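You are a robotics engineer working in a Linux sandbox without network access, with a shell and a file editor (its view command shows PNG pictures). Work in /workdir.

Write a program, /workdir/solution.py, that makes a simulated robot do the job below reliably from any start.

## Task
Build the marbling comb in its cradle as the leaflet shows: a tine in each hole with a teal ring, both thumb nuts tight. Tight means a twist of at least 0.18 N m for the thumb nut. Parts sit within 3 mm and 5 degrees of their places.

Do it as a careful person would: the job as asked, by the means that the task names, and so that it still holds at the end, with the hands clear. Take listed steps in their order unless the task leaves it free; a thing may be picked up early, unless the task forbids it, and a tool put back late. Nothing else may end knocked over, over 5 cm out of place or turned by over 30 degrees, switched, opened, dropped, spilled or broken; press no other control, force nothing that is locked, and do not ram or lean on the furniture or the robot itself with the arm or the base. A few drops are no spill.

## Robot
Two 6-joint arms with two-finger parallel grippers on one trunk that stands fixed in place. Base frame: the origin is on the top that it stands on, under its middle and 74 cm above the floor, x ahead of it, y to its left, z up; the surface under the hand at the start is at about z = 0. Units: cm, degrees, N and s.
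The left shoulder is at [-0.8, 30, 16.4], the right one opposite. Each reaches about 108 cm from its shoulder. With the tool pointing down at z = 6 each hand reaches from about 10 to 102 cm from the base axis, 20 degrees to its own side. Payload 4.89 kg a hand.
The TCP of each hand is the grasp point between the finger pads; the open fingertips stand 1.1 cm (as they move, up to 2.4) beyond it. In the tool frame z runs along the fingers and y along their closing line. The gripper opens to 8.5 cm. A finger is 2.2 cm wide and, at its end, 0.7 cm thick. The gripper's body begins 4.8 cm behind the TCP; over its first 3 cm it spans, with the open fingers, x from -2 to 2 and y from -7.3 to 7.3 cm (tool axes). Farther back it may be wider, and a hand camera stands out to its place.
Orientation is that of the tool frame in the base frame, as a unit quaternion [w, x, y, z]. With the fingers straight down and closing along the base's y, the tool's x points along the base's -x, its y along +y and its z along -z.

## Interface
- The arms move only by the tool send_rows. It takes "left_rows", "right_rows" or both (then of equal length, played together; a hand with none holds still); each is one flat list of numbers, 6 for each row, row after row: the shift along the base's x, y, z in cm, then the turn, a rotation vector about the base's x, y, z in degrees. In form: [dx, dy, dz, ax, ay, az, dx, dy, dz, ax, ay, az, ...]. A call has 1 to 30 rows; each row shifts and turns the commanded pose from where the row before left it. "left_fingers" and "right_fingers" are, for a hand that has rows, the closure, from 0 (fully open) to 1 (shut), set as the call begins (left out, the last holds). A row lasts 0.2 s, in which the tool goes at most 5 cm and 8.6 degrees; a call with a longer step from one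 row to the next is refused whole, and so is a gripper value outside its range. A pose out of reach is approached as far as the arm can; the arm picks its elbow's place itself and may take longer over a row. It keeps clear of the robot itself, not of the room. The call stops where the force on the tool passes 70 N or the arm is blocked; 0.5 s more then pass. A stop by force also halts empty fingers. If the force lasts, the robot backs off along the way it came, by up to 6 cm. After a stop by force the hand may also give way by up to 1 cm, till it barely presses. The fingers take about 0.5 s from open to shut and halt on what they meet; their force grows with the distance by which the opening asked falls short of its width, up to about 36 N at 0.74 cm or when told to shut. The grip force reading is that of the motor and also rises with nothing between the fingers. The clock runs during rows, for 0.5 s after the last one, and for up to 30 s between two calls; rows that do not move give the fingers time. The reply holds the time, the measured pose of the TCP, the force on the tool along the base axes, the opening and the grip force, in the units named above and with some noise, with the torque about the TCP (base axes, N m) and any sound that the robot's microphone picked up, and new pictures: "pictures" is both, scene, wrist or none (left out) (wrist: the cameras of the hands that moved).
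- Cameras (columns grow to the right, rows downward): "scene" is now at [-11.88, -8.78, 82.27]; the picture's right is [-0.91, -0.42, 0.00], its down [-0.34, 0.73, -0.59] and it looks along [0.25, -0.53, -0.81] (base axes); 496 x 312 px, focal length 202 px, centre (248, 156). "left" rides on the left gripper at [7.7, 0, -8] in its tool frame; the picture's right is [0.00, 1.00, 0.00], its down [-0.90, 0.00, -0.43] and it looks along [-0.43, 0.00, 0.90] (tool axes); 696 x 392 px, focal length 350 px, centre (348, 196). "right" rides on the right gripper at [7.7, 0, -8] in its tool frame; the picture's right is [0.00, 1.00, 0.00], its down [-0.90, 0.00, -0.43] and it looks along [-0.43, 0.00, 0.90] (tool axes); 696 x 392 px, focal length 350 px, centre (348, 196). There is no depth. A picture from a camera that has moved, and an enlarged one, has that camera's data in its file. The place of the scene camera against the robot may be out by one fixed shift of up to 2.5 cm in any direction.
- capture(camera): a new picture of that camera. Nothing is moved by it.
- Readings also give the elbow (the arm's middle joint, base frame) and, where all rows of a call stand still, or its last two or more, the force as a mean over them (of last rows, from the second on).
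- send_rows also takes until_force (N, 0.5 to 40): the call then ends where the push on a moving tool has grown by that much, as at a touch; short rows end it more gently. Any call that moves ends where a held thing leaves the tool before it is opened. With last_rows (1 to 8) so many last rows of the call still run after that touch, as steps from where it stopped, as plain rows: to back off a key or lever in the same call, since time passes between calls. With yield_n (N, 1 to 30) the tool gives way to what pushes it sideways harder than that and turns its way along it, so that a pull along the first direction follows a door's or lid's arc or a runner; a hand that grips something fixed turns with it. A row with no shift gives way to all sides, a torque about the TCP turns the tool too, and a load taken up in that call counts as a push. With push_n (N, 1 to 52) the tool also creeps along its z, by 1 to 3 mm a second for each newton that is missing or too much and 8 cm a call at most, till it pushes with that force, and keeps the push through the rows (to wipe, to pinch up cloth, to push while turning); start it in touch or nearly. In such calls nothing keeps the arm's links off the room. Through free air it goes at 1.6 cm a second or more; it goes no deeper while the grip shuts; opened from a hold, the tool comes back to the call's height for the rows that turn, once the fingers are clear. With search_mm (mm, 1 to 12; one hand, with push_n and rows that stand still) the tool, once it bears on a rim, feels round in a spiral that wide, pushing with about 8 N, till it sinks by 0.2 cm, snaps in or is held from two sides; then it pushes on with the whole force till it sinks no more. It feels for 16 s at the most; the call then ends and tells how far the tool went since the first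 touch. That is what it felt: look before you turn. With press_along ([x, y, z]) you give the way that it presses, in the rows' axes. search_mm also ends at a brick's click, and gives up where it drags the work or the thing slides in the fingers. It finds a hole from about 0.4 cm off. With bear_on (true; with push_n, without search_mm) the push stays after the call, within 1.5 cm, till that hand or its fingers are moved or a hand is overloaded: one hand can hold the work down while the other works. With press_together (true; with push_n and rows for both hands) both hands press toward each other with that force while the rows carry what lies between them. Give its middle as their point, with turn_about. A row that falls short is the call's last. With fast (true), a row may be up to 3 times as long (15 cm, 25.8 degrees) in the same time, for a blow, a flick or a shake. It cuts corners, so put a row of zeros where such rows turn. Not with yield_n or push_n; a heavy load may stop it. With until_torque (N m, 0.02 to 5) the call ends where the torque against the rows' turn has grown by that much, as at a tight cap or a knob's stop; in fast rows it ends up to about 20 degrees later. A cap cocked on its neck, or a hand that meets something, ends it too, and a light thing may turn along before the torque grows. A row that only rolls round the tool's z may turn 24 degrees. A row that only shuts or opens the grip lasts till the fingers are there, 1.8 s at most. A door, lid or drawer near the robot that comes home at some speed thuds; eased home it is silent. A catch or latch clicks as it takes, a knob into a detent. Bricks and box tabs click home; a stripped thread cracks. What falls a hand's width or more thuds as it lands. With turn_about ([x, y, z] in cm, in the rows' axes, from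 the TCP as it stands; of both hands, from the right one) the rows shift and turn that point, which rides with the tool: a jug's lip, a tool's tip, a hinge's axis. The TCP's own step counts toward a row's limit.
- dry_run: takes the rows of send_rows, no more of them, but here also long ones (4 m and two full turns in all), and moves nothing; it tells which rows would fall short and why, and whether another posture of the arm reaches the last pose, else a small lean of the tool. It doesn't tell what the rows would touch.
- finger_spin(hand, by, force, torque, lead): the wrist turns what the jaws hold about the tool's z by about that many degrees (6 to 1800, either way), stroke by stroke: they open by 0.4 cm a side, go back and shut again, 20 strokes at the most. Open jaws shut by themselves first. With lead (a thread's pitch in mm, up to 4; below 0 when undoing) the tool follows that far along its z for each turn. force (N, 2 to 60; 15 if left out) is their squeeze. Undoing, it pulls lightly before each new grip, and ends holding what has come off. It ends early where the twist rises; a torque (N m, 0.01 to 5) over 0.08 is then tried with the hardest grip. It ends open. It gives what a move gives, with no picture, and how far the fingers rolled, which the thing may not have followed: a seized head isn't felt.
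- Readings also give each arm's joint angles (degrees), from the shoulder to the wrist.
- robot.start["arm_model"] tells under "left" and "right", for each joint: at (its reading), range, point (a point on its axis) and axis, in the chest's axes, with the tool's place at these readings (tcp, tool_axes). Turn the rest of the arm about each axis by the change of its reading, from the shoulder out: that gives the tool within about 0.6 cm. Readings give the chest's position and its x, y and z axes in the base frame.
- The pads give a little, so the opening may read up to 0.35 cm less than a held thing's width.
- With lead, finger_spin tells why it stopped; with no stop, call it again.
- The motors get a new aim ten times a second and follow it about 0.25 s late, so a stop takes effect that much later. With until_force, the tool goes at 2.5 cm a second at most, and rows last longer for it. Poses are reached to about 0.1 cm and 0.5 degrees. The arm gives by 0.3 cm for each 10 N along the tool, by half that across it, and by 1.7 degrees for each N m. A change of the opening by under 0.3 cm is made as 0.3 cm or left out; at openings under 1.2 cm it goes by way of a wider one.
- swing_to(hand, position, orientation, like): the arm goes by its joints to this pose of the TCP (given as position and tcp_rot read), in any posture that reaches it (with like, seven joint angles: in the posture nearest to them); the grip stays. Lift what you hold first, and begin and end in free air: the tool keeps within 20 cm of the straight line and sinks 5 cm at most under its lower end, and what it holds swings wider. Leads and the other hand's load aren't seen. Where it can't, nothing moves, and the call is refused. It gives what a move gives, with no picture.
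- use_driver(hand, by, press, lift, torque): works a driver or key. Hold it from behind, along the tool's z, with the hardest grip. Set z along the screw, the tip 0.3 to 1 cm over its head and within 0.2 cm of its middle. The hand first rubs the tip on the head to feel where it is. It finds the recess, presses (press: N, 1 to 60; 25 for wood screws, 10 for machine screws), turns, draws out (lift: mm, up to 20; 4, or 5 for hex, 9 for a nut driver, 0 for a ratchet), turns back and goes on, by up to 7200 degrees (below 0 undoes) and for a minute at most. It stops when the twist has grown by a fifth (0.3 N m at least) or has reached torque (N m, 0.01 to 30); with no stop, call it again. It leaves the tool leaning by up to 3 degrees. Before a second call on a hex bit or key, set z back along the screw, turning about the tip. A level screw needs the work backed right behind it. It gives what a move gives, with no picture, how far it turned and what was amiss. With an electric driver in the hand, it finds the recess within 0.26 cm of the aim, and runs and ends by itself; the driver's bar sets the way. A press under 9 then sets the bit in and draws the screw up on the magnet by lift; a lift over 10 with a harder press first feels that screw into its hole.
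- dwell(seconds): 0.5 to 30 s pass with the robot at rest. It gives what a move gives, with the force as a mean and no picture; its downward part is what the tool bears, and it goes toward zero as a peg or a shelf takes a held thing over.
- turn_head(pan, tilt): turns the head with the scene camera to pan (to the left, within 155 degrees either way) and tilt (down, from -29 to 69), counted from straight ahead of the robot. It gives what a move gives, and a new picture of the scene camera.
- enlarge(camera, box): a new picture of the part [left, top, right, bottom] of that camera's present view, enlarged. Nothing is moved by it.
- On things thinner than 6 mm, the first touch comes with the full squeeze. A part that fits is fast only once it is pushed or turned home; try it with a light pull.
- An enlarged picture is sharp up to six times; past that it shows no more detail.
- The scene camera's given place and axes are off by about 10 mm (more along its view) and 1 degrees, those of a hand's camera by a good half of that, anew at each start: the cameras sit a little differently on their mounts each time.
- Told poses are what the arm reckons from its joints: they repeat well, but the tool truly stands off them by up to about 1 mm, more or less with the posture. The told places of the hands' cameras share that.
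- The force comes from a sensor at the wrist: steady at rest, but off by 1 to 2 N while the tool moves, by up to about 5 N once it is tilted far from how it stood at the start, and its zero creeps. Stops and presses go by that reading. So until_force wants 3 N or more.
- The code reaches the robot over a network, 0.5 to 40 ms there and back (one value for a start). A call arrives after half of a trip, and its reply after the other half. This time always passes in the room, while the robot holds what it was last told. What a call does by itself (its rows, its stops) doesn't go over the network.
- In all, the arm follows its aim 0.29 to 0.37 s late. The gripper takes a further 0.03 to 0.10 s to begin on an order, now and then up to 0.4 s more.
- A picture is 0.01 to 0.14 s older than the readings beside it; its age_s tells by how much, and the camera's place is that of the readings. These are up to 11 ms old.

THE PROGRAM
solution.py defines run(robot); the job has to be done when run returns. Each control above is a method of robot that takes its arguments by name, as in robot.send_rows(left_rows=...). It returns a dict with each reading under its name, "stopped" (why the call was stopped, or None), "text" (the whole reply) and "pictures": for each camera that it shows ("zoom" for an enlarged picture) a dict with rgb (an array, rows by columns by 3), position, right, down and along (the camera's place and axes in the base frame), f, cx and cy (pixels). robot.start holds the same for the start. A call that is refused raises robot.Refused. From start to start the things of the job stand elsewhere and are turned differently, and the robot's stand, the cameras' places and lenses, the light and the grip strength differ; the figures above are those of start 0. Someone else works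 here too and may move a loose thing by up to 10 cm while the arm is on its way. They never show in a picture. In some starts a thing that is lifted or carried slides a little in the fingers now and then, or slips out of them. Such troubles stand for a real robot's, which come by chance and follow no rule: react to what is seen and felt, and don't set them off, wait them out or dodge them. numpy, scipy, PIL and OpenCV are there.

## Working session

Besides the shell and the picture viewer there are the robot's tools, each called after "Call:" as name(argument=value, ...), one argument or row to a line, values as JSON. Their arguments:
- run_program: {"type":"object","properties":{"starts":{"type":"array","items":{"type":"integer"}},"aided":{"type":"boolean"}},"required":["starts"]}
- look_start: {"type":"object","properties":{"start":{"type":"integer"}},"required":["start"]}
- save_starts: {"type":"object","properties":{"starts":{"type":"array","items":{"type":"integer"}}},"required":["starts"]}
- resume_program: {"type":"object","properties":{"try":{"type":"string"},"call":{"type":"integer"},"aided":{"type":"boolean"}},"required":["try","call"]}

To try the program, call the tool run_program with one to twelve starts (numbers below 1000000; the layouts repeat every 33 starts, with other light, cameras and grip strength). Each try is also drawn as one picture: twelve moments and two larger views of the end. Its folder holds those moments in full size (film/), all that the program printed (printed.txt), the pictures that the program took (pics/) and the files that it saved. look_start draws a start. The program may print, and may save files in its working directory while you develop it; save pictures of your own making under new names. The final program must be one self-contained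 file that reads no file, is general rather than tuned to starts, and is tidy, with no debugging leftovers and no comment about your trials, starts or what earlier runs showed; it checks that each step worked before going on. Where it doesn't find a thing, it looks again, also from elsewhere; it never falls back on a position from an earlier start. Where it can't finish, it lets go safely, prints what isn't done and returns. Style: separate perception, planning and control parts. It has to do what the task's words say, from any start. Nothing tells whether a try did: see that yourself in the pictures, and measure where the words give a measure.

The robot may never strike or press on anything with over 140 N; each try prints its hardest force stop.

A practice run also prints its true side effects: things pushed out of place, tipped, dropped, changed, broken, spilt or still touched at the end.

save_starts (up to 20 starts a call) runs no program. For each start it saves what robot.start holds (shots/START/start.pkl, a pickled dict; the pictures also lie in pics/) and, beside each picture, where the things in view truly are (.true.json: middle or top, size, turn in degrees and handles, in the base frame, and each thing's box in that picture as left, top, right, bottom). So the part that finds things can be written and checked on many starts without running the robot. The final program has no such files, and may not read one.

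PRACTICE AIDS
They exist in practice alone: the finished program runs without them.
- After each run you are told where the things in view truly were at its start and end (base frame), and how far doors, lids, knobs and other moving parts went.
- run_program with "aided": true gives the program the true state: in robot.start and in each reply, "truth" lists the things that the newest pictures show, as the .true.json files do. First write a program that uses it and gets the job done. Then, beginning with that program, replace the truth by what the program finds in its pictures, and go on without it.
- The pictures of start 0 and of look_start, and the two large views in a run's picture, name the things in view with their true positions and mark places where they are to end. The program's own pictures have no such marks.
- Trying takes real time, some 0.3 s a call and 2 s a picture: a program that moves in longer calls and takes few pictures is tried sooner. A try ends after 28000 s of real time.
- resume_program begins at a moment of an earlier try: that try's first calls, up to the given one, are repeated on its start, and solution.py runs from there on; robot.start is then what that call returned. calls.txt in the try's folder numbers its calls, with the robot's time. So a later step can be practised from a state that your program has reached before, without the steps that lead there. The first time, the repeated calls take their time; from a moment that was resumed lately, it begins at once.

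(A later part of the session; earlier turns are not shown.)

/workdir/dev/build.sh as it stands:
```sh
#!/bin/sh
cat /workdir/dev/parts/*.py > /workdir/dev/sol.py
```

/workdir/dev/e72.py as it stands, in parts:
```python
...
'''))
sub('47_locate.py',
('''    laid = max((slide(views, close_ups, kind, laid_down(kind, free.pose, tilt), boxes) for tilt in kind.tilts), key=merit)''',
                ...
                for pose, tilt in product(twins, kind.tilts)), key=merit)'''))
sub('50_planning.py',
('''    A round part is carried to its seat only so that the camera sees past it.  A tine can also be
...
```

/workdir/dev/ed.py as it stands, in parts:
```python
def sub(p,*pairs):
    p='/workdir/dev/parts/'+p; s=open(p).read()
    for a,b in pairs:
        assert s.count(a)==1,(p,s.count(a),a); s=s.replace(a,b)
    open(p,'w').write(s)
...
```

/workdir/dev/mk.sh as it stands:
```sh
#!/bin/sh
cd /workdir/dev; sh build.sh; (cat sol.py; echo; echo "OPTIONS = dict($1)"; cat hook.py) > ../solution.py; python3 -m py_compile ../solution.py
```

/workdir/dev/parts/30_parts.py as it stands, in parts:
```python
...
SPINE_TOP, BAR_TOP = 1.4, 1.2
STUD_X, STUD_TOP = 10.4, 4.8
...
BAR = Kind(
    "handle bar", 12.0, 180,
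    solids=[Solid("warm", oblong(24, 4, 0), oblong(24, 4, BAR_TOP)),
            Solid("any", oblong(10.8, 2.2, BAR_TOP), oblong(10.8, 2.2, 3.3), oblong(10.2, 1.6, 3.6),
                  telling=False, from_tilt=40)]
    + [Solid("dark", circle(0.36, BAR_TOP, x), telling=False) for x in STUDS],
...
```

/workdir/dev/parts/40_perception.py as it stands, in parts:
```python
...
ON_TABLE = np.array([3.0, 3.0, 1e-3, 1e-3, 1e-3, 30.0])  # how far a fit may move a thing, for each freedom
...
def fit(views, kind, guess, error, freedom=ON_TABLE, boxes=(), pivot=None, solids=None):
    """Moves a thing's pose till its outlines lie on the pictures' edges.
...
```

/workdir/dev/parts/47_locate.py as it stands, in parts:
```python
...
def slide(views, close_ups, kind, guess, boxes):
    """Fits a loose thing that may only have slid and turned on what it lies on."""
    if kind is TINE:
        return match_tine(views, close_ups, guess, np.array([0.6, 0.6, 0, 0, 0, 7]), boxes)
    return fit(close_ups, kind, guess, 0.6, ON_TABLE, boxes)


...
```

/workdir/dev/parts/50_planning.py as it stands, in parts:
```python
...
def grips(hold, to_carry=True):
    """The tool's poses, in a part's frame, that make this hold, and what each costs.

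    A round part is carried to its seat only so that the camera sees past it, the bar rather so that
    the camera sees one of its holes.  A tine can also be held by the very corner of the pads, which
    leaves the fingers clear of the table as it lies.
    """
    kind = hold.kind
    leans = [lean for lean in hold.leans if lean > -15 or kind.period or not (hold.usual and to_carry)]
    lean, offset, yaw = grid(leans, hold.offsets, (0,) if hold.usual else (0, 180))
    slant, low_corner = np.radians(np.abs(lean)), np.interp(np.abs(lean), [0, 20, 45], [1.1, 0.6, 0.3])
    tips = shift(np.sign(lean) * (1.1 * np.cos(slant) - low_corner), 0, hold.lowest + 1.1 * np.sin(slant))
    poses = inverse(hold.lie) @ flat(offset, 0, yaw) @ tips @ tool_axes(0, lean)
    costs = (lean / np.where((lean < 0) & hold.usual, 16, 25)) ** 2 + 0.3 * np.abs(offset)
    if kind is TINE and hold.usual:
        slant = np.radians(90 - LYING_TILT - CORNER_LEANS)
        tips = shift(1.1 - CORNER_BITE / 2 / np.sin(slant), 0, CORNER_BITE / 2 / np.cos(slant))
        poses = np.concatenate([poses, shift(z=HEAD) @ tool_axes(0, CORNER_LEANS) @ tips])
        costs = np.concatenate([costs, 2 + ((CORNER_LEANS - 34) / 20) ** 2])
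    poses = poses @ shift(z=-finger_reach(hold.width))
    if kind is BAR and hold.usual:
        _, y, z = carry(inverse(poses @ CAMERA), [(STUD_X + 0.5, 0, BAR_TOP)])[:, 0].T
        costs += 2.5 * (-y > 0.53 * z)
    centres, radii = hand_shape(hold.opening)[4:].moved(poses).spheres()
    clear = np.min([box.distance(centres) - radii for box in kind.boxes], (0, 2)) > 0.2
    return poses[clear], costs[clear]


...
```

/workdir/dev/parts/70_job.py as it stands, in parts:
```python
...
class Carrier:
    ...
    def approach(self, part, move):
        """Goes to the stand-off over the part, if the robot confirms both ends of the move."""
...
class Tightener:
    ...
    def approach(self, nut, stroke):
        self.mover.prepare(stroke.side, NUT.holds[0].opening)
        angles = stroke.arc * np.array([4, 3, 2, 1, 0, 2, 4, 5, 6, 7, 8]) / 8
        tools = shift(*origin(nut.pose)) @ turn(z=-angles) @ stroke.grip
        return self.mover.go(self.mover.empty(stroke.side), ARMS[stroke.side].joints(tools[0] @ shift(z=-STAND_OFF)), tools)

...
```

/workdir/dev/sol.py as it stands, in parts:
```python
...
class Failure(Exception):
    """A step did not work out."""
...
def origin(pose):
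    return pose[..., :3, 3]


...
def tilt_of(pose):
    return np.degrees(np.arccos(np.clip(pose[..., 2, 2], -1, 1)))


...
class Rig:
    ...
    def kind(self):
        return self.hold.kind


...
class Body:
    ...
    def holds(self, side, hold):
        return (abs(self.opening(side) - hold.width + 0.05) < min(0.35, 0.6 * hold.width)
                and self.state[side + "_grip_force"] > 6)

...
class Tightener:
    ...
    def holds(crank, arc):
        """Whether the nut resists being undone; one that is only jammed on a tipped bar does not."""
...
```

```bash
cd /workdir/dev; sed -n 200,602p parts/70_job.py
```

```text
                        return pose
                    refuted.append(kind.middle(guess))
        raise Failure(f"the {kind.name} was not found again")

    def examine(self, kind, guess):
        """The pose of a thing that lies about there, by close pictures from two or three sides; None if they show none."""
        views, close_ups = [], []
        while len(views) < 3:
            points = kind.corners(guess)[::5]
            try:
                views.append(self.mover.look_at(points, 21 + kind.size / 2, unlike=views))
            except Failure:
                return None
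            close_ups.append(self.body.magnify(views[-1].side, views[-1], np.concatenate([points - 1, points + 1])))
            if len(views) > 1 and (pose := locate(views, close_ups, kind, guess, self.world.boxes())) is not None:
                print("   located", kind.middle(pose).round(2), round(tilt_of(pose), 1))
                return pose
            again = [lead for lead in leads(views[-1], kind, self.world.things)
                     if norm(kind.middle(lead[0]) - kind.middle(guess)) < 2 + kind.size / 3]
            if not again and len(views) > 1:
                return None
            guess = max(again, key=lambda lead: lead[1], default=[guess])[0]
        return None


class Carrier:
    """Takes parts and puts them in their seats."""

    def __init__(self, body, world, planner, mover, scout):
        self.body, self.world, self.planner, self.mover, self.scout = body, world, planner, mover, scout

    def bring(self, part, seat):
        """Gets the part into the seat, by way of a stop-over if need be."""
        patience = STOP_OVER_COST
        for _ in range(8):
            if self.world.occupant(seat) is part:
                return
            if self.carry(part, self.planner.options(part, seat, patience)):
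                patience = np.inf
        raise Failure(f"the {part.kind.name} could not be put in its place")

    def carry(self, part, moves):
        """Makes the first of the moves that the robot can make, and tells whether it went as planned.

        If not, the part is left lying and the world knows where.
        """
        move = next((move for move in moves if self.approach(part, move)), None)
        if move is None:
            raise Failure(f"no hand can carry the {part.kind.name}")
        print(f"{self.body.state['time']:.0f} carry", part.kind.name, move.side, part.kind.holds.index(move.hold), round(move.cost, 1), origin(part.pose).round(1), origin(move.seat.pose).round(1))
        rig, source = Rig(move.side, move.hold.width, move.hold), Seat(part.base, part.local)
        try:
            self.take(part, rig, move.grip)
            self.put(part, rig, move.seat)
            self.let_go(rig)
        except Failure as failure:
            print(f"Trying again, as {failure}.")
            if not isinstance(failure, (Dropped, Moved)):
                self.planner.failed.append((part, move))
            self.recover(part, rig, [move.seat, source])
            return False
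        if not self.scout.sits(part, self.body.look(rig.side)):
            self.scout.find(part, [Seat(part.base, part.local)], part.middle())
        return True

    def recover(self, part, rig, seats):
        """Empties the hand and finds the part, which may have fallen into one of the seats."""
        if self.body.holds(rig.side, rig.hold):
            self.put_away(part, rig)
        near = origin(self.body.pose(rig.side))
        self.let_go(rig)
        if part in self.world.things:
            self.scout.search()
            seats, near = [Seat(part.base, part.local)], part.middle()
        self.scout.find(part, seats, near)

    def put_away(self, part, rig):
        """Sets the held part down in a free place on the table, lying at rest or else as it was taken."""
        near = origin(self.body.pose(rig.side))
        seats = self.planner.table_seats(part, near) + self.planner.table_seats(part, near, [rig.hold.lie])
        for seat in islice((seat for seat in seats if self.planner.puts(rig, seat)), 4):
            try:
                return self.put(part, rig, seat)
            except Dropped:
                return
            except Failure as failure:
                print(f"Trying elsewhere, as {failure}.")
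        tool = self.body.pose(rig.side)
        self.body.glide(rig.side, shift(z=-tool[2, 3]) @ tool, 0.1, until_force=5)

    def let_go(self, rig):
        self.body.set_fingers(rig.side, rig.hold.opening)
        self.body.glide(rig.side, self.body.pose(rig.side) @ shift(z=-STAND_OFF), 0.3)

    def approach(self, part, move):
        """Goes to the stand-off over the part, if the robot confirms both ends of the move."""
        side, seat, arm = move.side, move.seat, ARMS[move.side]
        self.mover.prepare(side, move.hold.opening)
        with self.world.supposing(without=[part]):
            places = self.planner.puts(Rig(side, move.hold.width, move.hold, inverse(move.grip)), seat)[:2]
        for tool in [shift(z=fall) @ seat.pose @ turned @ move.grip for turned, fall in places]:
            route = self.planner.route(self.mover.empty(side), arm.joints(shift(z=seat.depth + HOVER) @ tool))
            if route is not None and self.body.can_follow(side, route, [tool, tool @ shift(z=-STAND_OFF)]):
                tool = part.pose @ move.grip
                return self.mover.go(self.mover.empty(side), arm.joints(tool @ shift(z=-STAND_OFF)),
                                     [tool, shift(z=lift_for(part)) @ tool])
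            print("   put not confirmed", route is None, self.body.state["text"][:250])
        return False

    def take(self, part, rig, grip):
        body, side, kind = self.body, rig.side, part.kind
        for back in (5.0, 0.0):
            view = body.look(side)
            self.scout.confirm(part.base or part, view)
            pose = self.scout.as_seen([view], Seat(part.base, part.local), part.pose)
            if kind is TINE and part.base and shows_tine(view, pose, self.scout.others(part)) is False:
                raise Failure("the tine did not show in its holder")
            tool = pose @ grip
            touched = body.glide(side, tool @ shift(z=-back), 0.3, **({} if back else {"until_force": 7}))
            if touched and norm(origin(body.pose(side)) - origin(tool)) > 0.3:
                raise Failure(f"the fingers met something on their way to the {kind.name}")
        self.scout.examined = None
        body.settle(side, shift(z=0.12) @ body.pose(side) if touched else tool)
        body.set_fingers(side, 0)
        if not body.holds(side, rig.hold):
            raise Failure(f"the fingers missed the {kind.name}")
        rig.held = inverse(body.pose(side)) @ pose
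        self.world.lose(part, part.middle())
        body.glide(side, shift(z=lift_for(part)) @ body.pose(side), 0.25)

    def sight(self, rig, seat=None, seat_pose=None):
        """Looks where the part sits in the fingers; given a seat, also gives where that is."""
        body, side, kind = self.body, rig.side, rig.kind
        if not body.holds(side, rig.hold):
            raise Dropped(f"the {kind.name} slipped from the {side} hand")
        if not rig.hold.usual:
            return seat_pose
        views, tool = [body.look(side)], body.pose(side)
        if not kind.period:
            points = [kind.corners(tool @ rig.held)] + ([carry(seat_pose, circle(1.2, seat.depth))] if seat else [])
            views.append(body.magnify(side, views[0], np.concatenate(points)))
        found = fit_held(views[-1], kind, tool, rig.held)
        print("   held", round(found.shown, 2), round(found.in_view, 2), (step_between(rig.held, inverse(tool) @ found.pose)).round(2))
        if found.shown > 0.5:
            rig.held = inverse(tool) @ found.pose
        return self.scout.as_seen(views, seat, seat_pose, Thing(kind, tool @ rig.held).boxes()) if seat else seat_pose

    def hover(self, rig, seat):
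        """Brings the held part over its seat; gives its turn and fall there, and the seat's pose as seen."""
        arm = ARMS[rig.side]
        for turned, fall in self.planner.puts(rig, seat)[:8]:
            down = shift(z=fall) @ seat.pose @ turned
            over = shift(z=seat.depth + HOVER) @ down
            beside = [shift(z=4) @ over @ shift(y=y) for y in (6, -6) if rig.kind.period and seat.base]
            beside.sort(key=lambda pose: -self.planner.room(rig, arm.joints(pose @ inverse(rig.held)))[0])
            for first in beside + [over]:
                tools = np.array([first, over, down]) @ inverse(rig.held)
                joints = arm.joints(tools[0])
                if (self.planner.room(rig, joints) >= CLOSE).all() and self.mover.go(rig, joints, tools[1:]):
                    return turned, fall, self.sight(rig, seat, seat.pose)
        raise Failure(f"the {rig.kind.name} cannot be brought over its place")

    def put(self, part, rig, seat):
        """Lowers the held part into the seat; if it meets an edge, it is offered again a little to the side."""
        body, side, kind = self.body, rig.side, rig.kind
        self.sight(rig)
        turned, fall, target = self.hover(rig, seat)
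        entry = seat.depth - fall
        for along, across in PROBES if seat.depth else PROBES[:1]:
            closing = unit(body.pose(side)[:3, 1] * [1, 1, 0])
            probe = shift(*(along * np.cross(closing, UP) + across * closing + fall * UP))
            for _ in range(3):
                tool = probe @ target @ turned @ inverse(rig.held)
                body.settle(side, shift(z=entry + 1.5) @ tool)
                target = self.sight(rig, None if kind.period else seat, target)
                tool, before = probe @ target @ turned @ inverse(rig.held), tool
                if norm(origin(tool @ rig.held) - origin(before @ rig.held)) < 0.15:
                    break
            body.settle(side, shift(z=entry + 1.5) @ tool)
            press = 0.0 if fall else 0.15
            short = body.lower(side, shift(z=-press) @ tool, entry + press, kind.touch) - press
            print("   lowered", along, across, round(short, 2), body.wrench(side)[0])
            if short < (max(0.3, entry / 2, entry - 1.2) if seat.depth else 1.2):
                break
            body.glide(side, shift(z=1.5) @ body.pose(side), 0.3)
        else:
            raise Failure(f"the {kind.name} does not go into its place")
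        if kind is TINE and not seat.base:  # it rolls at the least push, so it is to come to rest between the pads
            body.set_fingers(side, rig.hold.width + 0.45)
            body.call("dwell", seconds=1.5)
        self.world.place(part, seat.base, seat.local @ turned if kind.period else seat.local)


class Tightener:
    """Screws the nuts down in strokes, turning the hand about the stud."""

    def __init__(self, body, world, planner, mover):
        self.body, self.world, self.planner, self.mover = body, world, planner, mover

    def approach(self, nut, stroke):
        self.mover.prepare(stroke.side, NUT.holds[0].opening)
        angles = stroke.arc * np.array([4, 3, 2, 1, 0, 2, 4, 5, 6, 7, 8]) / 8
        tools = shift(*origin(nut.pose)) @ turn(z=-angles) @ stroke.grip
        return self.mover.go(self.mover.empty(stroke.side), ARMS[stroke.side].joints(tools[0] @ shift(z=-STAND_OFF)), tools)

    @contextmanager
    def at(self, seat):
        """Brings a hand to the nut on that stud, and takes it away again afterwards."""
        body, nut = self.body, self.world.occupant(seat)
        stroke = next((stroke for stroke in self.planner.strokes(seat)[:12] if self.approach(nut, stroke)), None)
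        if stroke is None:
            raise Failure("no hand can turn the nut")
        side = stroke.side
        print(f"{body.state['time']:.0f} screw", side, stroke.arc, round(stroke.cost, 1))
        view = body.magnify(side, body.look(side), carry(nut.pose, circle(2.0, 0.7)))
        found = fit([view], NUT, nut.pose, 0.3, NEARLY_KNOWN, self.world.boxes(but=[nut]))
        print("   nut", round(found.shown, 2), step_between(nut.pose, found.pose).round(2))
        crank = Crank(body, stroke, nut, origin(found.pose if found.shown > 0.6 else nut.pose)[:2])
        try:
            if body.glide(side, crank.tool(crank.angle), 0.3, until_force=8):
                raise Failure("the fingers met something on their way to the nut")
            yield crank
        finally:
            crank.let_go()
            middle = shift(z=max(body.pose(side)[2, 3] - crank.tool(0)[2, 3], 0)) @ crank.tool(stroke.arc / 2)
            body.glide(side, middle)
            body.glide(side, middle @ shift(z=-STAND_OFF), 0.3)

    @staticmethod
    def spin(crank):
        """Spins the nut down to just over the bar, in whole strokes."""
        while (left := FACE * np.round((crank.nut.local[2, 3] - RUN_DOWN) / PITCH * 360 / FACE)) > 0:
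            crank.take_hold()
            crank.turn_to(min(crank.arc, left))

    @staticmethod
    def wind(crank, arc):
        """Turns the nut on till it takes the wanted twist, or till the pads ride over its corners twice running."""
        twists, slips = [0.0, 0.0], 0
        for _ in range(int(6 * 360 / arc)):
            crank.take_hold()
            first, openings = len(twists), [crank.body.opening(crank.side)]
            for twist in crank.steps(arc, STEP):
                twists.append(twist)
                openings.append(crank.body.opening(crank.side))
                if np.mean(twists[-3:]) >= WANTED_TWIST:
                    print("   wound", np.round(twists[first:], 2), openings)
                    return
            print("   steps", np.round(twists[first:], 2), openings)
            slips = slips + 1 if np.ptp(openings) > 0.09 and max(twists[first:]) >= LEAST_TWIST else 0
            if slips == 2:
                return
        raise Failure("the nut does not get tight")

    @staticmethod
    def holds(crank, arc):
        """Whether the nut resists being undone; one that is only jammed on a tipped bar does not."""
        crank.take_hold(arc)
        twists = [0.0]
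        for twist in crank.steps(0, 0.6 * STEP):
            twists.append(twist)
            if -np.mean(twists[-2:]) >= HOLDING_TWIST:
                print("   holds", np.round(twists, 2))
                return True
        print("   holds not", np.round(twists, 2))
        return False

    def run_down(self, seat):
        with self.at(seat) as crank:
            self.spin(crank)

    def tighten(self, seat):
        """Tells whether the nut, turned as far as it goes, also holds."""
        with self.at(seat) as crank:
            self.spin(crank)
            arc = min(crank.arc, FACE)
            crank.tare(arc)
            self.wind(crank, arc)
            holds = self.holds(crank, arc)
            self.wind(crank, arc)
            crank.nut.local = shift(z=NUT_DOWN - crank.nut.local[2, 3]) @ crank.nut.local
            return holds

    def slacken(self, seat):
        with self.at(seat) as crank:
            for _ in range(2):
                crank.take_hold(min(crank.arc, FACE))
                crank.turn_to(0)


class Job:
    def __init__(self, robot):
        self.body, self.world = Body(robot), World()
        self.planner = Planner(self.body, self.world)
        self.mover = Mover(self.body, self.planner)
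        self.scout = Scout(self.body, self.world, self.mover)
        self.carrier = Carrier(self.body, self.world, self.planner, self.mover, self.scout)
        self.tightener = Tightener(self.body, self.world, self.planner, self.mover)
        self.holes = None

    @property
    def spine(self):
        return self.world.all(SPINE)[0]

    def fetch_far_parts(self):
        """The comb will stand in the way of an arm's shoulder; parts out of reach by then are fetched first."""
        cradle = self.world.all(CRADLE)[0]
        spine = Thing(SPINE, spine_seat(cradle).local, cradle)
        bar = Thing(BAR, bar_seat(spine).local, spine)
        nuts = [Thing(NUT, seat.local, spine) for seat in nut_seats(spine)]
        for part in self.world.all(BAR):
            self.fetch(part, [bar_seat(spine)], [spine])
        for part in self.world.all(NUT):
            self.fetch(part, nut_seats(spine), [spine, bar], nuts)
        for part in self.world.all(TINE):
            self.fetch(part, tine_seats(spine, [HOLES[0], HOLES[-1]]), [spine])

    def fetch(self, part, seats, built, its_like=()):
        """Sees to it that the part can be taken to the seats, once those parts and its like are built in."""
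        fetched = False
        for _ in range(6):
            with self.world.supposing_built([*built, *its_like]), self.world.supposing(without=self.world.all(TINE)):
                if self.planner.can_take(part) and (fetched or self.planner.in_reach(part.middle())):
                    return
            moves = self.planner.stop_overs(part, seats, built) or self.planner.rescues(part, seats, built)
            if not moves:
                return
            fetched = self.carrier.carry(part, moves)

    def seat_spine(self):
        self.carrier.bring(self.spine, spine_seat(self.world.all(CRADLE)[0]))

    def set_tines(self):
        self.holes = self.holes or self.scout.read_rings(self.spine)
        seats = tine_seats(self.spine, self.holes)
        if len(seats) > len(self.world.all(TINE)):
            raise Failure("there are more rings than tines")
        while empty := [seat for seat in seats if not self.world.occupant(seat)]:
            self.carrier.bring(*self.planner.pairs([t for t in self.world.all(TINE) if t.base is not self.spine], empty)[0])
        if astray := self.scout.inspect([self.world.occupant(seat) for seat in seats]):
            self.world.lose(astray[0], astray[0].middle())
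            raise Failure("a tine was not in its hole")

    def lay_bar(self):
        self.carrier.bring(self.world.all(BAR)[0], bar_seat(self.spine))

    def studs(self):
        """The nuts' seats, first the one at which a hand has the least room."""
        return sorted(nut_seats(self.spine), key=lambda seat: -min([s.cost for s in self.planner.strokes(seat)], default=0))

    def start_nuts(self):
        """The easy nut goes down to just over the bar, so that the other one cannot tip it."""
        studs = self.studs()
        while empty := [seat for seat in studs if not self.world.occupant(seat)]:
            self.carrier.bring(*self.planner.pairs([n for n in self.world.all(NUT) if n.base is not self.spine], empty)[0])
        self.tightener.run_down(studs[1])

    def tighten_nuts(self):
        """A nut that does not hold is jammed by the other one, through the bar; that one is eased for a while."""
        studs = self.studs()
        loose, easings = list(studs), 0
        while loose:
            if self.tightener.tighten(loose[0]) or easings == 2:
                del loose[0]
            else:
                loose[1:], easings = [seat for seat in studs if seat is not loose[0]], easings + 1
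                self.tightener.slacken(loose[1])
        if astray := self.scout.inspect(self.world.all(BAR) + self.world.all(NUT)):
            raise Failure(f"a {astray[0].kind.name} does not show in its place")

    def steps(self):
        return {"find the parts": self.scout.survey, "fetch the far parts": self.fetch_far_parts,
                "seat the spine": self.seat_spine, "set the tines": self.set_tines, "lay the handle bar": self.lay_bar,
                "start the nuts": self.start_nuts, "tighten the nuts": self.tighten_nuts}

    def succeeds(self, step):
        for _ in range(3):
            try:
                self.scout.search()
                step()
                return True
            except Failure as failure:
                print(f"A step failed, as {failure}.")
        return False

    def clear_hands(self):
        for side in SIDES * 2:
            try:
                self.mover.park(side)
            except Failure as failure:
                print(f"The {side} arm is not at rest, as {failure}.")


def run(robot):
    job = Job(robot)
    left = job.steps()
    for name, step in job.steps().items():
        if not job.succeeds(step):
            break
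        del left[name]
    job.clear_hands()
    print(f"Not done: {', '.join(left)}." if left else "The comb is built and both nuts are tight.")
```

```bash
cd /workdir/dev; cat ed.py; cat t55.py; cat t54.py; cat hook.py; cat x_slip.py; cat replay.py
```

```text
def sub(p,*pairs):
    p='/workdir/dev/parts/'+p; s=open(p).read()
    for a,b in pairs:
        assert s.count(a)==1,(p,s.count(a),a); s=s.replace(a,b)
    open(p,'w').write(s)
def cut(p,a,b):
    s=open('/workdir/dev/parts/'+p).read(); i=s.index(a); return s[i:s.index(b,i)]
from replay import *
run='/workdir/runs/040_start103'; ims=[]
keys=[k for k in job_at(run)[2] if k[1]=='carry']
for key in keys[1:3]:
    job,(part,),_=job_at(run,key); body,views,truth=load(run,key[0],key[0]+14)
    for s in SIDES: body.mounts[s][:]=job.body.mounts[s]
    for v in views[:2]:
        f=fit([v],SPINE,part.pose,0.6,ON_TABLE,job.world.boxes(but=[part])); print(desc(f.pose),f.shown); part.put(f.pose) if v is views[0] else 0
        ims.append(draw(v,[(f.traces[0],f.pose)],1.3))
    print([t for t in views[0].state['truth'] if 'spine' in t['name']])
sheet(ims,2)
from replay import *
run='/workdir/runs/040_start103'; ims=[]
job,(part,),keys=job_at(run,[k for k in job_at(run)[2] if k[1]=='carry' and 495<k[0]<510][0]); body,views,truth=load(run,509,524)
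for s in SIDES: body.mounts[s][:]=job.body.mounts[s]
for v in views[:2]:
    f=fit([v],BAR,part.pose,0.6,ON_TABLE,job.world.boxes(but=[part])); print(desc(f.pose),f.shown); part.put(f.pose) if v is views[0] else 0
    ims.append(draw(v,[(f.traces[0],f.pose)],1.3))
held=inverse(shift(*np.array([29.95,-34.54,4.05])-origin(views[1].tool))@views[1].tool)@part.pose
for v in views[2:]:
    f=fit_held(v,BAR,v.tool,held); held=inverse(v.tool)@f.pose; print(f.shown,origin(held)); ims.append(draw(v,[(f.traces[0],f.pose)],1.3))
print([t for t in views[0].state['truth'] if 'bar' in t['name']])
sheet(ims,2)


_run = run
def run(robot):
    import sys, traceback, pickle, time, builtins, os, json
    sys.path.insert(0, '/workdir/dev')
    from rec import Rec
    import devhook
    np.set_printoptions(suppress=True, linewidth=200, precision=2)
    robot = Rec(robot)
    def dev_print(*a):
        line = ' '.join(map(str, a))
        robot.out.write('## ' + line + '\n')
        if not line.startswith('   ') and not line[:1].isdigit():
            builtins.print(f"[{robot.n}] {line}")
    G = _run.__globals__
    G['print'] = dev_print
    try:
        devhook.install(G, robot, OPTIONS)
        _run(robot)
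    except devhook.Stop as stop:
        dev_print('STOP', stop)
    except Exception:
        dev_print(traceback.format_exc()[-900:])
    dev_print('END', robot.state['time'], 'cpu', round(time.process_time()))
    robot.save()
# practice only: lets parts go on their way, inside the normal job
C,B,J=G['Carrier'],G['Body'],G['Job']; hover=C.hover; count={}
rng=np.random.default_rng(int(abs(robot.start['left_position'][1]*100+robot.start['right_position'][0]*1000))+opt.get('seed',0))
def my_hover(self,rig,seat):
    body=self.body; name=rig.kind.name.split()[-1]; chance=opt['p'].get(name,0)
    if count.get(name,0)>=opt.get('most',2) or not rig.hold.usual or rng.random()>chance: return hover(self,rig,seat)
    count[name]=count.get(name,0)+1; travel=body.travel
    def cut(side,route,opening=None):
        poses=body.route_poses(side,route); k=max(1,int(len(poses)*min(1,rng.uniform(0,1.15))))
        body.follow(side,poses[:k]); body.follow(side,np.concatenate([poses[k:k+3],poses[:k+3][-1:]]),rig.hold.opening+1)
        raise G['Dropped'](f'TEST DROP {rig.kind.name} at {body.pose(side)[:3,3].round()}')
    body.travel=cut
    try: return hover(self,rig,seat)
    finally: body.travel=travel
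C.hover=my_hover
if opt.get('no_tines'):
    G['BAR_SEAT']=G['SPINE_TOP']; J.set_tines=lambda self:None; fetch=J.fetch
    J.fetch=lambda self,part,*a: None if part.kind is G['TINE'] else fetch(self,part,*a)
    succeeds=J.succeeds
    def go_on(self,step):
        return succeeds(self,step)
    J.succeeds=go_on
from plib import *
import pickle, glob
NAMES={'comb spine':SPINE,'comb handle bar':BAR,'thumb nut':NUT,'tine holder':HOLDER,'comb cradle':CRADLE,'comb leaflet':LEAFLET,'comb tine':TINE}
class Fake:
    def __init__(s,st): s.start=st
def load(run,lo=0,hi=10**6):
    first,log=pickle.load(open(run+'/states.pkl','rb'))
    files=[f[:-4] for f in sorted(glob.glob(run+'/pics/*.png'),key=lambda f:int(f.split('/')[-1].split('_')[0])) if '/000_' not in f]
    calls=[int(l.split()[0]) for l in open(run+'/trace.txt') if l.split()[2:3] in (['capture'],['enlarge']) and l[0]!='#'] if os.path.exists(run+'/trace.txt') else list(range(999))
    body=Body(Fake(first)); views=[]; truth={}
    for (c,cam,st),f,n in zip(log,files,calls):
        if not lo<=n<=hi or (c=='enlarge' and not views): continue
        for t in st.get('truth',[]): truth[(t['name'],round(t['centre'][0]/1.5),round(t['centre'][1]/1.5))]=t
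        if cam=='scene': continue
        body.state=st; p=vis0.load(f); v=body.view(cam,p,views[-1].whole if c=='enlarge' else None); v.rgb=p['rgb']; v.name=f.split('/')[-1]; v.side=cam; v.state=st; v.n=n; v.tool=body.pose(cam)
        v.whole=views[-1].whole if c=='enlarge' else v; views.append(v)
    return body,views,list(truth.values())
RUNS=sorted(glob.glob('/workdir/runs/01[56]_start*'),key=lambda r:int(r.split('start')[1]))

def mounts_of(run,body):
    for l in open(run+'/trace.txt'):
        if l.startswith('##    mount'):
            body.mounts[l.split()[2]][:]=np.array(l[l.index('[')+1:l.index(']')].split(),float)

import devhook
def job_at(run,key=None):
    """A Job restored from a snapshot (the last one if no key)."""
    snaps=pickle.load(open(run+'/snaps.pkl','rb')); key=key or max(snaps); 
    if not isinstance(key,tuple): key=[k for k in snaps if k[0]==key][0]
    s=snaps[key]; job=Job(Fake(s['state'])); extra=devhook.restore(vars(sol),job,s); return job,extra,list(snaps)
```

```bash
cd /workdir/dev; python3 - <<'E'
from ed import *
sub('50_planning.py',('[(STUD_X + 0.5, 0, BAR_TOP)]','[(-STUD_X - 0.5, 0, BAR_TOP)]'))
E
sh build.sh; python3 - <<'E'
import sys; sys.path.insert(0,'/workdir/dev')
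from plib import *
p,c=grips(BAR.holds[0])
for a,b in sorted(zip(c,range(len(c))))[:14]: print(round(a,2),origin(p[b]).round(1),round(180-tilt_of(p[b])))
E
python3 t55.py
```

```text
1.08 [-3.6  0.   4. ] 0
1.31 [-3.8  0.   4.2] 12
1.64 [-3.4  0.   4.2] 12
1.85 [-4.1  0.   4.2] 22
2.49 [-1.5  0.   4.2] 22
2.5 [-0.  0.  4.] 0
2.72 [-4.4  0.   4.2] 32
2.73 [-0.2  0.   4.2] 12
2.97 [-3.1  0.   4.2] 22
3.06 [0.2 0.  4.2] 12
3.1 [-2.  0.  4.] 0
3.1 [2. 0. 4.] 0
3.27 [-0.5  0.   4.2] 22
3.33 [-2.2  0.   4.2] 12
(29.63,-25.37,3.06) yaw 46.25 tilt 118.3 1.0
(28.73,-26.28,3.06) yaw 46.25 tilt 118.3 0.7272727272727273
[{'name': 'comb spine', 'centre': [31.0, -26.9, 1.9], 'size': [24.0, 4.0, 4.8], 'yaw': 46.0, 'tilt': 119, 'foot_top_z': [-1.6, 5.4]}]
(30.44,-26.29,2.47) yaw 46.02 tilt 61.5 1.0
(31.06,-25.70,2.47) yaw 46.02 tilt 61.5 0.7272727272727273
[{'name': 'comb spine', 'centre': [31.0, -26.9, 1.9], 'size': [24.0, 4.0, 4.8], 'yaw': 46.0, 'tilt': 119, 'foot_top_z': [-1.6, 5.4]}]
```

View /workdir/pics/m.png

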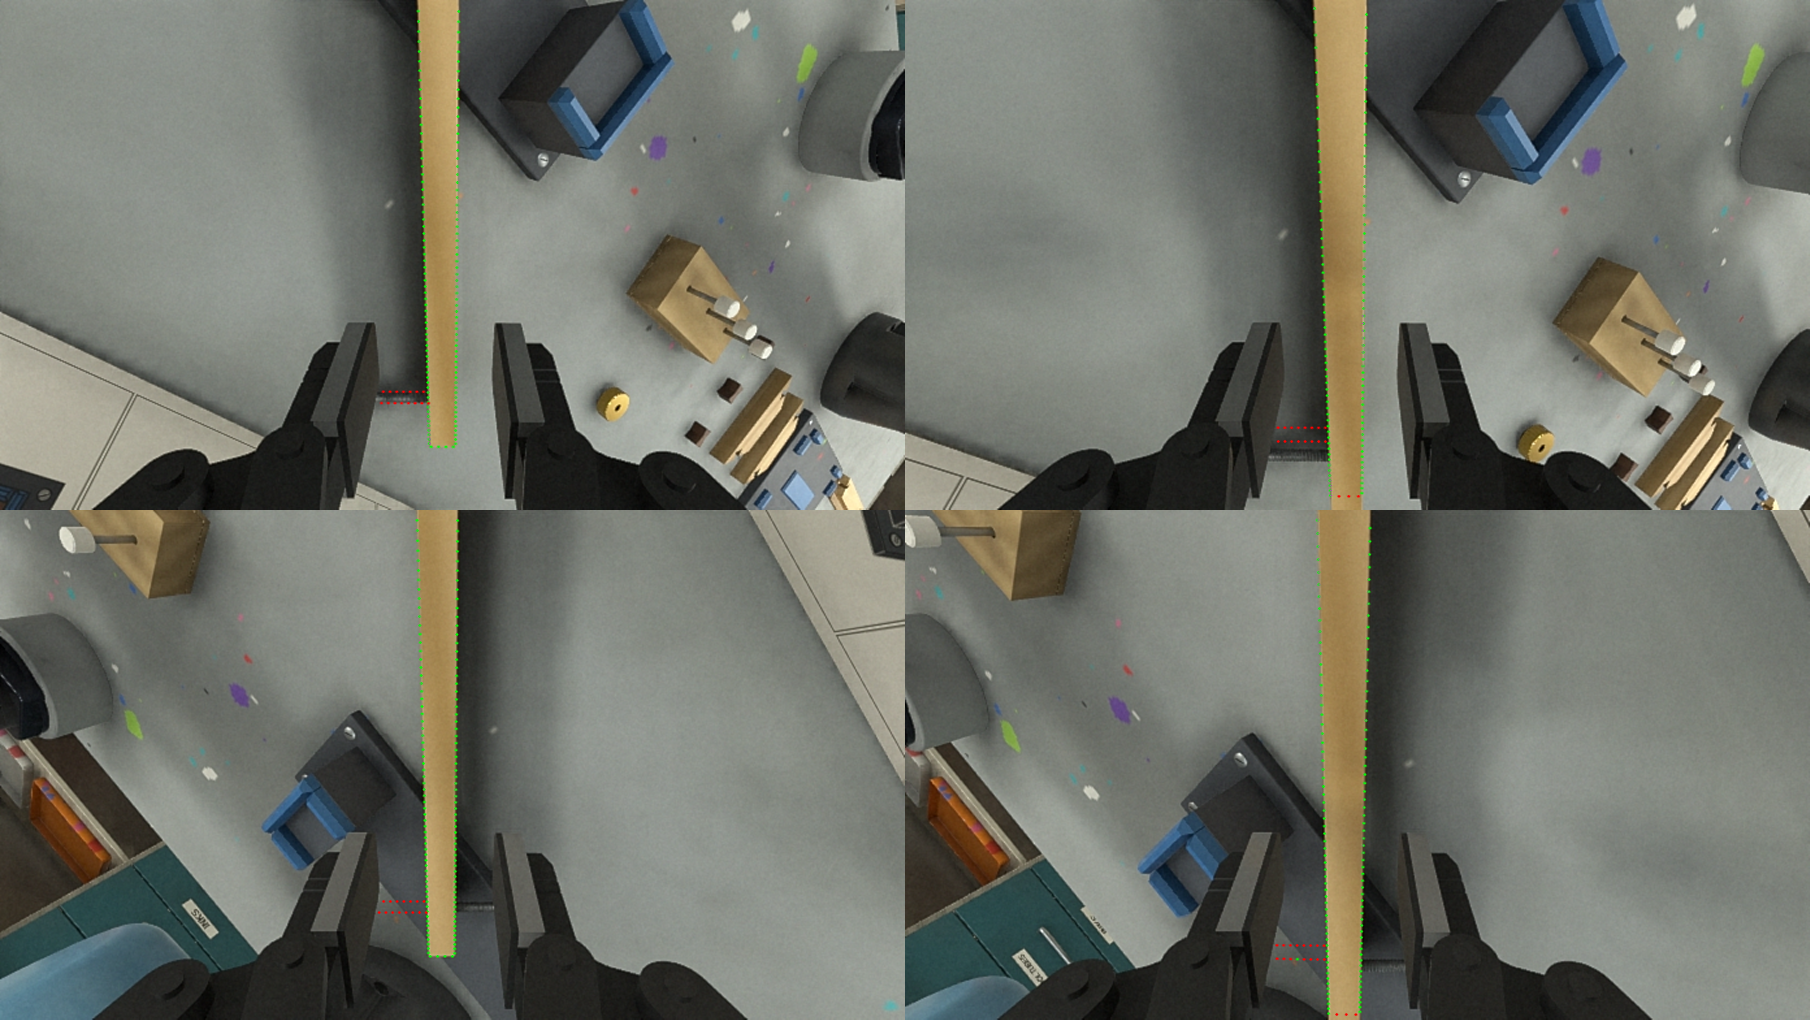

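```bash
cd /workdir/dev; python3 - <<'E'
from ed import *
sub('47_locate.py',('return fit(close_ups, kind, guess, 0.6, ON_TABLE, boxes)','return fit(close_ups, kind, guess, 0.6, ON_TABLE / 5, boxes)'))
E
sh build.sh; sed -i 's/0.6,ON_TABLE,/0.6,ON_TABLE\/5,/' t55.py; python3 t55.py; sh mk.sh "no_screw=True,no_tines=True,extra='/workdir/dev/x_slip.py',p=dict(tine=0,nut=.6,bar=.6,spine=.7),most=1,seed=0"
```

```text
(29.63,-25.37,3.06) yaw 46.25 tilt 118.3 1.0
(29.52,-25.49,3.06) yaw 46.25 tilt 118.3 0.9919354838709677
[{'name': 'comb spine', 'centre': [31.0, -26.9, 1.9], 'size': [24.0, 4.0, 4.8], 'yaw': 46.0, 'tilt': 119, 'foot_top_z': [-1.6, 5.4]}]
(30.44,-26.29,2.47) yaw 46.02 tilt 61.5 1.0
(30.11,-26.63,2.47) yaw 46.02 tilt 61.5 1.0
[{'name': 'comb spine', 'centre': [31.0, -26.9, 1.9], 'size': [24.0, 4.0, 4.8], 'yaw': 46.0, 'tilt': 119, 'foot_top_z': [-1.6, 5.4]}]
```

Call:
run_program(
  starts=[106,109,121,124],
  aided=true,
)

```text
start 106: the program ran to its end; ended at 469 s after 306 calls; force stops 0; side effects: none; picture: runs/041_start106/film.png
truly, at the start (base frame, cm): comb spine middle [33.2, -44.5, 2.4], turned 111.0 degrees; comb tine middle [33.0, -4.8, 3.3], turned -80.0 degrees; comb tine middle [33.5, -8.7, 3.3], turned -80.0 degrees; comb tine middle [34.0, -12.7, 3.3], turned -80.0 degrees; comb tine middle [30.7, -63.1, 3.3], turned -105.0 degrees; comb tine middle [29.8, -67.0, 3.3], turned -105.0 degrees; comb tine middle [29.0, -70.9, 3.3], turned -105.0 degrees; comb handle bar middle [12.7, -70.7, 1.8], turned 128.0 degrees; thumb nut middle [37.6, -23.2, 0.7], turned 93.0 degrees; thumb nut middle [41.2, -68.5, 0.7], turned -62.0 degrees; tine holder middle [33.5, -8.7, 1.4], turned -82.0 degrees; comb leaflet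 middle [54.1, -27.6, 13.3], turned -89.0 degrees; walnut bow tie middle [34.0, 14.5, 0.7], turned 8.0 degrees; walnut bow tie middle [28.5, 14.5, 0.7], turned 3.0 degrees; tine holder middle [29.8, -67.0, 1.4], turned -103.0 degrees; walnut bow tie middle [23.0, 14.5, 0.7], turned -6.0 degrees
truly, at the end (base frame, cm): comb spine middle [20.5, -36.0, 7.2], turned -90.0 degrees; comb tine middle [33.0, -4.8, 3.3], turned -80.0 degrees; comb tine middle [30.7, -63.1, 3.3], turned -105.0 degrees; comb tine middle [29.8, -67.0, 3.3], turned -105.0 degrees; comb tine middle [29.0, -70.9, 3.3], turned -105.0 degrees; comb handle bar middle [20.5, -36.0, 8.0], turned -90.0 degrees; thumb nut middle [20.5, -46.4, 9.7], turned -55.0 degrees; thumb nut middle [20.5, -25.6, 9.7], turned -118.0 degrees; tine holder middle [33.5, -8.7, 1.4], turned -82.0 degrees; comb leaflet middle [54.1, -27.6, 13.3], turned -89.0 degrees; frame leaflet middle [51.9, 50.0, 13.3], turned -90.0 degrees; short frame bar middle [23.0, 32.1, 0.9], turned 3.0 degrees; short frame bar middle [23.0, 24.1, 0.9], turned -3.0 degrees; walnut bow tie middle [23.0, 14.5, 0.7], turned -6.0 degrees
[42] Trying again, as TEST DROP thumb nut at [ 38. -37.   8.].
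[75] Trying again, as TEST DROP spine at [ 26. -36.  14.].
[200] Trying again, as TEST DROP handle bar at [ 27. -33.  20.].
[306] STOP nuts placed
[306] END 469.0 cpu 71

start 109: the program ran to its end; ended at 427 s after 279 calls; force stops 0; side effects: none; picture: runs/041_start109/film.png
truly, at the start (base frame, cm): comb spine middle [33.3, -29.3, 2.4], turned -60.0 degrees; comb tine middle [16.3, -70.1, 3.3], turned -95.0 degrees; comb tine middle [16.0, -74.1, 3.3], turned -95.0 degrees; comb tine middle [15.9, -78.1, 3.3], turned -95.0 degrees; comb handle bar middle [30.0, -55.1, 1.8], turned 72.0 degrees; thumb nut middle [27.1, 4.9, 0.7], turned 30.0 degrees; thumb nut middle [41.3, -75.8, 0.7], turned -120.0 degrees; tine holder middle [19.0, -6.7, 1.4], turned -115.0 degrees; tine holder middle [16.1, -74.1, 1.4], turned -93.0 degrees; comb leaflet middle [54.3, -40.4, 13.3], turned -86.0 degrees; short frame bar middle [23.0, 19.1, 0.9], turned -3.0 degrees
truly, at the end (base frame, cm): comb spine middle [20.4, -41.0, 7.2], turned -90.0 degrees; comb tine middle [16.3, -70.1, 3.3], turned -95.0 degrees; comb tine middle [16.0, -74.1, 3.3], turned -95.0 degrees; comb tine middle [15.9, -78.1, 3.3], turned -95.0 degrees; comb handle bar middle [20.4, -41.0, 8.0], turned 90.0 degrees; thumb nut middle [20.4, -51.4, 9.7], turned 105.0 degrees; thumb nut middle [20.4, -30.6, 9.7], turned -174.0 degrees; comb leaflet middle [54.3, -40.4, 13.3], turned -86.0 degrees; tine holder middle [16.1, -74.1, 1.4], turned -93.0 degrees; tine holder middle [19.0, -6.7, 1.4], turned -115.0 degrees
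[45] Trying again, as TEST DROP thumb nut at [ 30. -36.   5.].
[113] Trying again, as TEST DROP spine at [ 26. -38.  15.].
[169] Trying again, as TEST DROP handle bar at [ 27. -38.  20.].
[279] STOP nuts placed
[279] END 426.9 cpu 88

start 121: the program ran to its end; ended at 615 s after 407 calls; force stops 0; side effects: none; picture: runs/041_start121/film.png
truly, at the start (base frame, cm): comb spine middle [33.7, -33.3, 2.4], turned -59.0 degrees; comb tine middle [16.4, -65.4, 3.3], turned -85.0 degrees; comb tine middle [16.7, -69.5, 3.3], turned -85.0 degrees; comb tine middle [17.3, -73.4, 3.3], turned -85.0 degrees; comb handle bar middle [35.1, -75.0, 1.8], turned 69.0 degrees; thumb nut middle [12.6, -9.2, 0.7], turned 84.0 degrees; thumb nut middle [33.6, -51.0, 0.7], turned 31.0 degrees; tine holder middle [32.5, -7.8, 1.4], turned -129.0 degrees; walnut bow tie middle [34.0, 9.5, 0.7], turned 8.0 degrees; tine holder middle [16.8, -69.5, 1.4], turned -83.0 degrees; comb leaflet middle [56.4, -37.8, 13.3], turned -90.0 degrees; walnut bow tie middle [28.5, 9.5, 0.7], turned 3.0 degrees
truly, at the end (base frame, cm): comb spine middle [20.5, -41.0, 7.2], turned -90.0 degrees; comb tine middle [16.4, -65.4, 3.3], turned -85.0 degrees; comb tine middle [16.7, -69.5, 3.3], turned -85.0 degrees; comb tine middle [17.3, -73.4, 3.3], turned -85.0 degrees; comb handle bar middle [20.4, -41.0, 8.0], turned -90.0 degrees; thumb nut middle [20.5, -51.4, 9.7], turned 158.0 degrees; thumb nut middle [20.5, -30.6, 9.7], turned -7.0 degrees; tine holder middle [16.8, -69.5, 1.4], turned -83.0 degrees; comb leaflet middle [56.4, -37.8, 13.3], turned -90.0 degrees
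[78] Trying again, as TEST DROP spine at [ 28. -37.  14.].
[125] Trying again, as the handle bar is not where it was.
[151] Trying again, as TEST DROP handle bar at [ 26. -37.  20.].
[209] Trying again, as TEST DROP thumb nut at [ 20. -31.  14.].
[320] A step failed, as no hand can carry the thumb nut.
[407] STOP nuts placed
[407] END 615.1 cpu 190

start 124: the program ran to its end; ended at 598 s after 380 calls; force stops 0; side effects: none; picture: runs/041_start124/film.png
truly, at the start (base frame, cm): comb spine middle [23.9, -16.0, 2.4], turned -7.0 degrees; comb tine middle [15.7, -73.2, 3.3], turned -58.0 degrees; comb tine middle [17.9, -76.6, 3.3], turned -58.0 degrees; comb tine middle [20.3, -79.9, 3.3], turned -58.0 degrees; comb handle bar middle [20.5, -61.6, 1.8], turned 19.0 degrees; thumb nut middle [37.3, -27.9, 0.7], turned -131.0 degrees; thumb nut middle [36.4, -48.8, 0.7], turned 112.0 degrees; comb leaflet middle [53.4, -28.8, 13.3], turned -94.0 degrees; walnut bow tie middle [34.0, 9.5, 0.7], turned 8.0 degrees; walnut bow tie middle [28.5, 9.5, 0.7], turned 3.0 degrees; tine holder middle [18.0, -76.6, 1.4], turned -56.0 degrees; tine holder middle [16.3, -1.4, 1.4], turned -129.0 degrees
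truly, at the end (base frame, cm): comb spine middle [20.5, -41.0, 7.2], turned -90.0 degrees; comb tine middle [15.7, -73.2, 3.3], turned -58.0 degrees; comb tine middle [17.9, -76.6, 3.3], turned -58.0 degrees; comb tine middle [20.3, -79.9, 3.3], turned -58.0 degrees; comb handle bar middle [20.4, -41.0, 8.0], turned 90.0 degrees; thumb nut middle [20.5, -30.6, 9.7], turned -51.0 degrees; thumb nut middle [20.5, -51.4, 9.7], turned 101.0 degrees; tine holder middle [18.0, -76.6, 1.4], turned -56.0 degrees; comb leaflet middle [53.5, -28.7, 13.3], turned -93.0 degrees
[60] Trying again, as TEST DROP handle bar at [ 39. -46.  12.].
[111] Trying again, as TEST DROP spine at [ 26. -35.  14.].
[246] Trying again, as TEST DROP thumb nut at [ 21. -30.  14.].
[380] STOP nuts placed
[380] END 597.9 cpu 179
```

```bash
cd /workdir/runs; grep '^##' 041_start121/trace.txt | cut -c1-200 | sed -n 1,400p | awk 'NR>60' | head -150
```

```text
##    held 0.98 0.75 [-0.01 -0.01 -0.01  0.14 -1.52  0.01]
## Trying again, as TEST DROP thumb nut at [ 20. -31.  14.].
##    base 1.0 0.01 [-0.04  0.01  0.    0.    0.01  0.  ]
##    seated 0.06 0.8 [-0.05 -0.16  0.06  0.06 -0.02 -0.  ] [-0.05 -0.16  0.06]
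##    lead [11.8 -2.6  0.7] 0.7
##    laid 1.0 179 0.96 180 False 0.96 0.78
##    located [11.76 -2.76  0.7 ] 180.0
## 385 carry thumb nut right 1 1.6 [11.8 -2.8  1.4] [24.  -9.1  1.3]
##    refit thumb nut 1.0 0.65 [ 0.03 -0.03  0.   -0.   -0.   -0.  ]
##    refit thumb nut 1.0 0.67 [ 0.02 -0.08  0.   -0.   -0.    0.  ]
##    lowered 0.0 0.0 0.02 [ 2.   0.  -1.8]
##    refit thumb nut 0.23 0.65 [-0.11  0.41 -0.   -0.    0.   -0.04]
##    lies False
##    lead [ 23.5 -12.1   0.7] 0.87
##    laid 1.0 179 0.96 180 False 0.96 0.77
##    located [ 23.39 -11.99   0.7 ] 180.0
## 438 carry thumb nut left 1 1.6 [ 23.4 -12.    1.4] [ 14.8 -10.4   1.3]
##    refit thumb nut 1.0 0.57 [ 0.03  0.07 -0.    0.   -0.   -0.  ]
##    refit thumb nut 1.0 0.57 [-0.03 -0.02  0.    0.   -0.   -0.  ]
##    lowered 0.0 0.0 0.03 [ 2.1  2.  -0.3]
##    refit thumb nut 1.0 0.65 [ 0.2  -0.11 -0.    0.    0.   -1.27]
##    lies [ 0.2  -0.11 -0.    0.    0.   -1.27]
##    no way False right hand would fall short: row 28 (row 28: the arm would meet the robot's body; short by 1.2 cm and 0.0 degrees; another posture of the arm reaches the last pose)
##    no way False right hand would fall short: row 28 (row 28: the arm would meet the robot's body; short by 1.2 cm and 0.0 degrees; another posture of the arm reaches the last pose)
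##    no way False right hand would fall short: row 28 (row 28: the arm would meet the robot's body; short by 1.2 cm and 0.0 degrees; another posture of the arm reaches the last pose)
##    no way False right hand would fall short: row 28 (row 28: the arm would meet the robot's body; short by 1.2 cm and 0.0 degrees; another posture of the arm reaches the last pose)
##    no way False right hand would fall short: row 28 (row 28: the arm would meet the robot's body; short by 1.2 cm and 0.0 degrees; another posture of the arm reaches the last pose)
##    no way False right hand would fall short: row 28 (row 28: the arm would meet the robot's body; short by 1.2 cm and 0.0 degrees; another posture of the arm reaches the last pose)
##    no way False right hand would fall short: row 28 (row 28: the arm would meet the robot's body; short by 1.2 cm and 0.0 degrees; another posture of the arm reaches the last pose)
##    no way False right hand would fall short: row 28 (row 28: the arm would meet the robot's body; short by 1.2 cm and 0.0 degrees; another posture of the arm reaches the last pose)
##    no way False right hand would fall short: row 28 (row 28: the arm would meet the robot's body; short by 1.2 cm and 0.0 degrees; another posture of the arm reaches the last pose)
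##    no way False right hand would fall short: row 28 (row 28: the arm would meet the robot's body; short by 1.2 cm and 0.0 degrees; another posture of the arm reaches the last pose)
## A step failed, as no hand can carry the thumb nut.
## 492 carry thumb nut right 0 1.2 [ 33.6 -51.    0. ] [ 20.5 -30.6   9. ]
##    refit thumb nut 1.0 0.77 [ 0.01  0.04  0.   -0.    0.   -0.  ]
##    refit thumb nut 0.97 0.8 [-0.01 -0.    0.   -0.    0.    0.  ]
##    held 1.0 0.64 [-0.02 -0.02  0.   -0.01 -1.11 -0.  ]
##    held 1.0 0.64 [ 0.02  0.02 -0.   -0.09 -0.16  0.02]
##    base 0.91 0.34 [-0.01 -0.01 -0.03  0.09  0.01 -0.04]
##    held 1.0 0.64 [-0.02 -0.02  0.    0.02 -0.19 -0.  ]
##    base 0.9 0.34 [-0.05  0.02  0.01  0.08 -0.01 -0.02]
##    lowered 0.0 0.0 0.02 [1.9 0.2 4. ]
##    base 0.73 0.4 [-0.02 -0.04 -0.    0.01 -0.04 -0.  ]
##    seated 0.89 0.82 [-0.02 -0.   -0.04 -0.06  0.    0.  ] [-0.02 -0.   -0.04]
## 548 carry thumb nut right 2 9.2 [ 14.9 -10.5   1.3] [ 24. -18.   0.]
##    refit thumb nut 1.0 0.81 [-0.21  0.15 -0.   -0.   -0.    0.04]
##    refit thumb nut 1.0 0.84 [-0.02  0.02 -0.   -0.    0.    0.46]
##    lowered 0.0 0.0 0.01 [ 0.7  0.6 -0.8]
##    refit thumb nut 0.91 0.81 [-0.16  0.12  0.    0.    0.   -0.  ]
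##    lies [-0.16  0.12  0.    0.    0.   -0.  ]
## 587 carry thumb nut left 0 2.1 [ 23.8 -17.9   0. ] [ 20.5 -51.4   9. ]
##    refit thumb nut 1.0 0.79 [ 0.08 -0.05 -0.    0.   -0.    0.  ]
##    refit thumb nut 1.0 0.81 [-0.04  0.01  0.    0.   -0.   -0.  ]
##    held 0.86 0.75 [-0.04  0.1   0.02 -0.11 -0.87  0.07]
##    held 0.84 0.77 [ 0.08 -0.04 -0.04  0.16  0.38 -0.1 ]
##    base 1.0 0.08 [-0.03  0.03  0.02  0.   -0.03 -0.05]
##    held 0.83 0.76 [-0.03  0.04  0.02 -0.15 -0.14  0.09]
##    base 1.0 0.08 [ 0.04 -0.02  0.07 -0.02 -0.08 -0.1 ]
##    lowered 0.0 0.0 -0.13 [-0.9 -2.3 -0.9]
##    base 1.0 0.11 [ 0.02 -0.07  0.02  0.02  0.01  0.12]
##    seated 0.97 0.77 [-0.04  0.04 -0.05  0.03 -0.2  -0.  ] [-0.04  0.04 -0.05]
## STOP nuts placed
## END 615.1 cpu 190
```

```bash
cd /workdir/dev; python3 - <<'E'
from ed import *
sub('70_job.py',('''        move = next((move for move in moves if self.approach(part, move)), None)
        if move is None:
            raise Failure(f"no hand can carry the {part.kind.name}")
''','''        for move in moves:
            if self.approach(part, move):
                break
            self.planner.failed.append((part, move))
        else:
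            raise Failure(f"no hand can carry the {part.kind.name}")
'''))
E
sh mk.sh "no_screw=True,extra='/workdir/dev/x_slip.py',p=dict(tine=.4,nut=0,bar=0,spine=0),most=2,seed=3"
```

```text
(no output)
```

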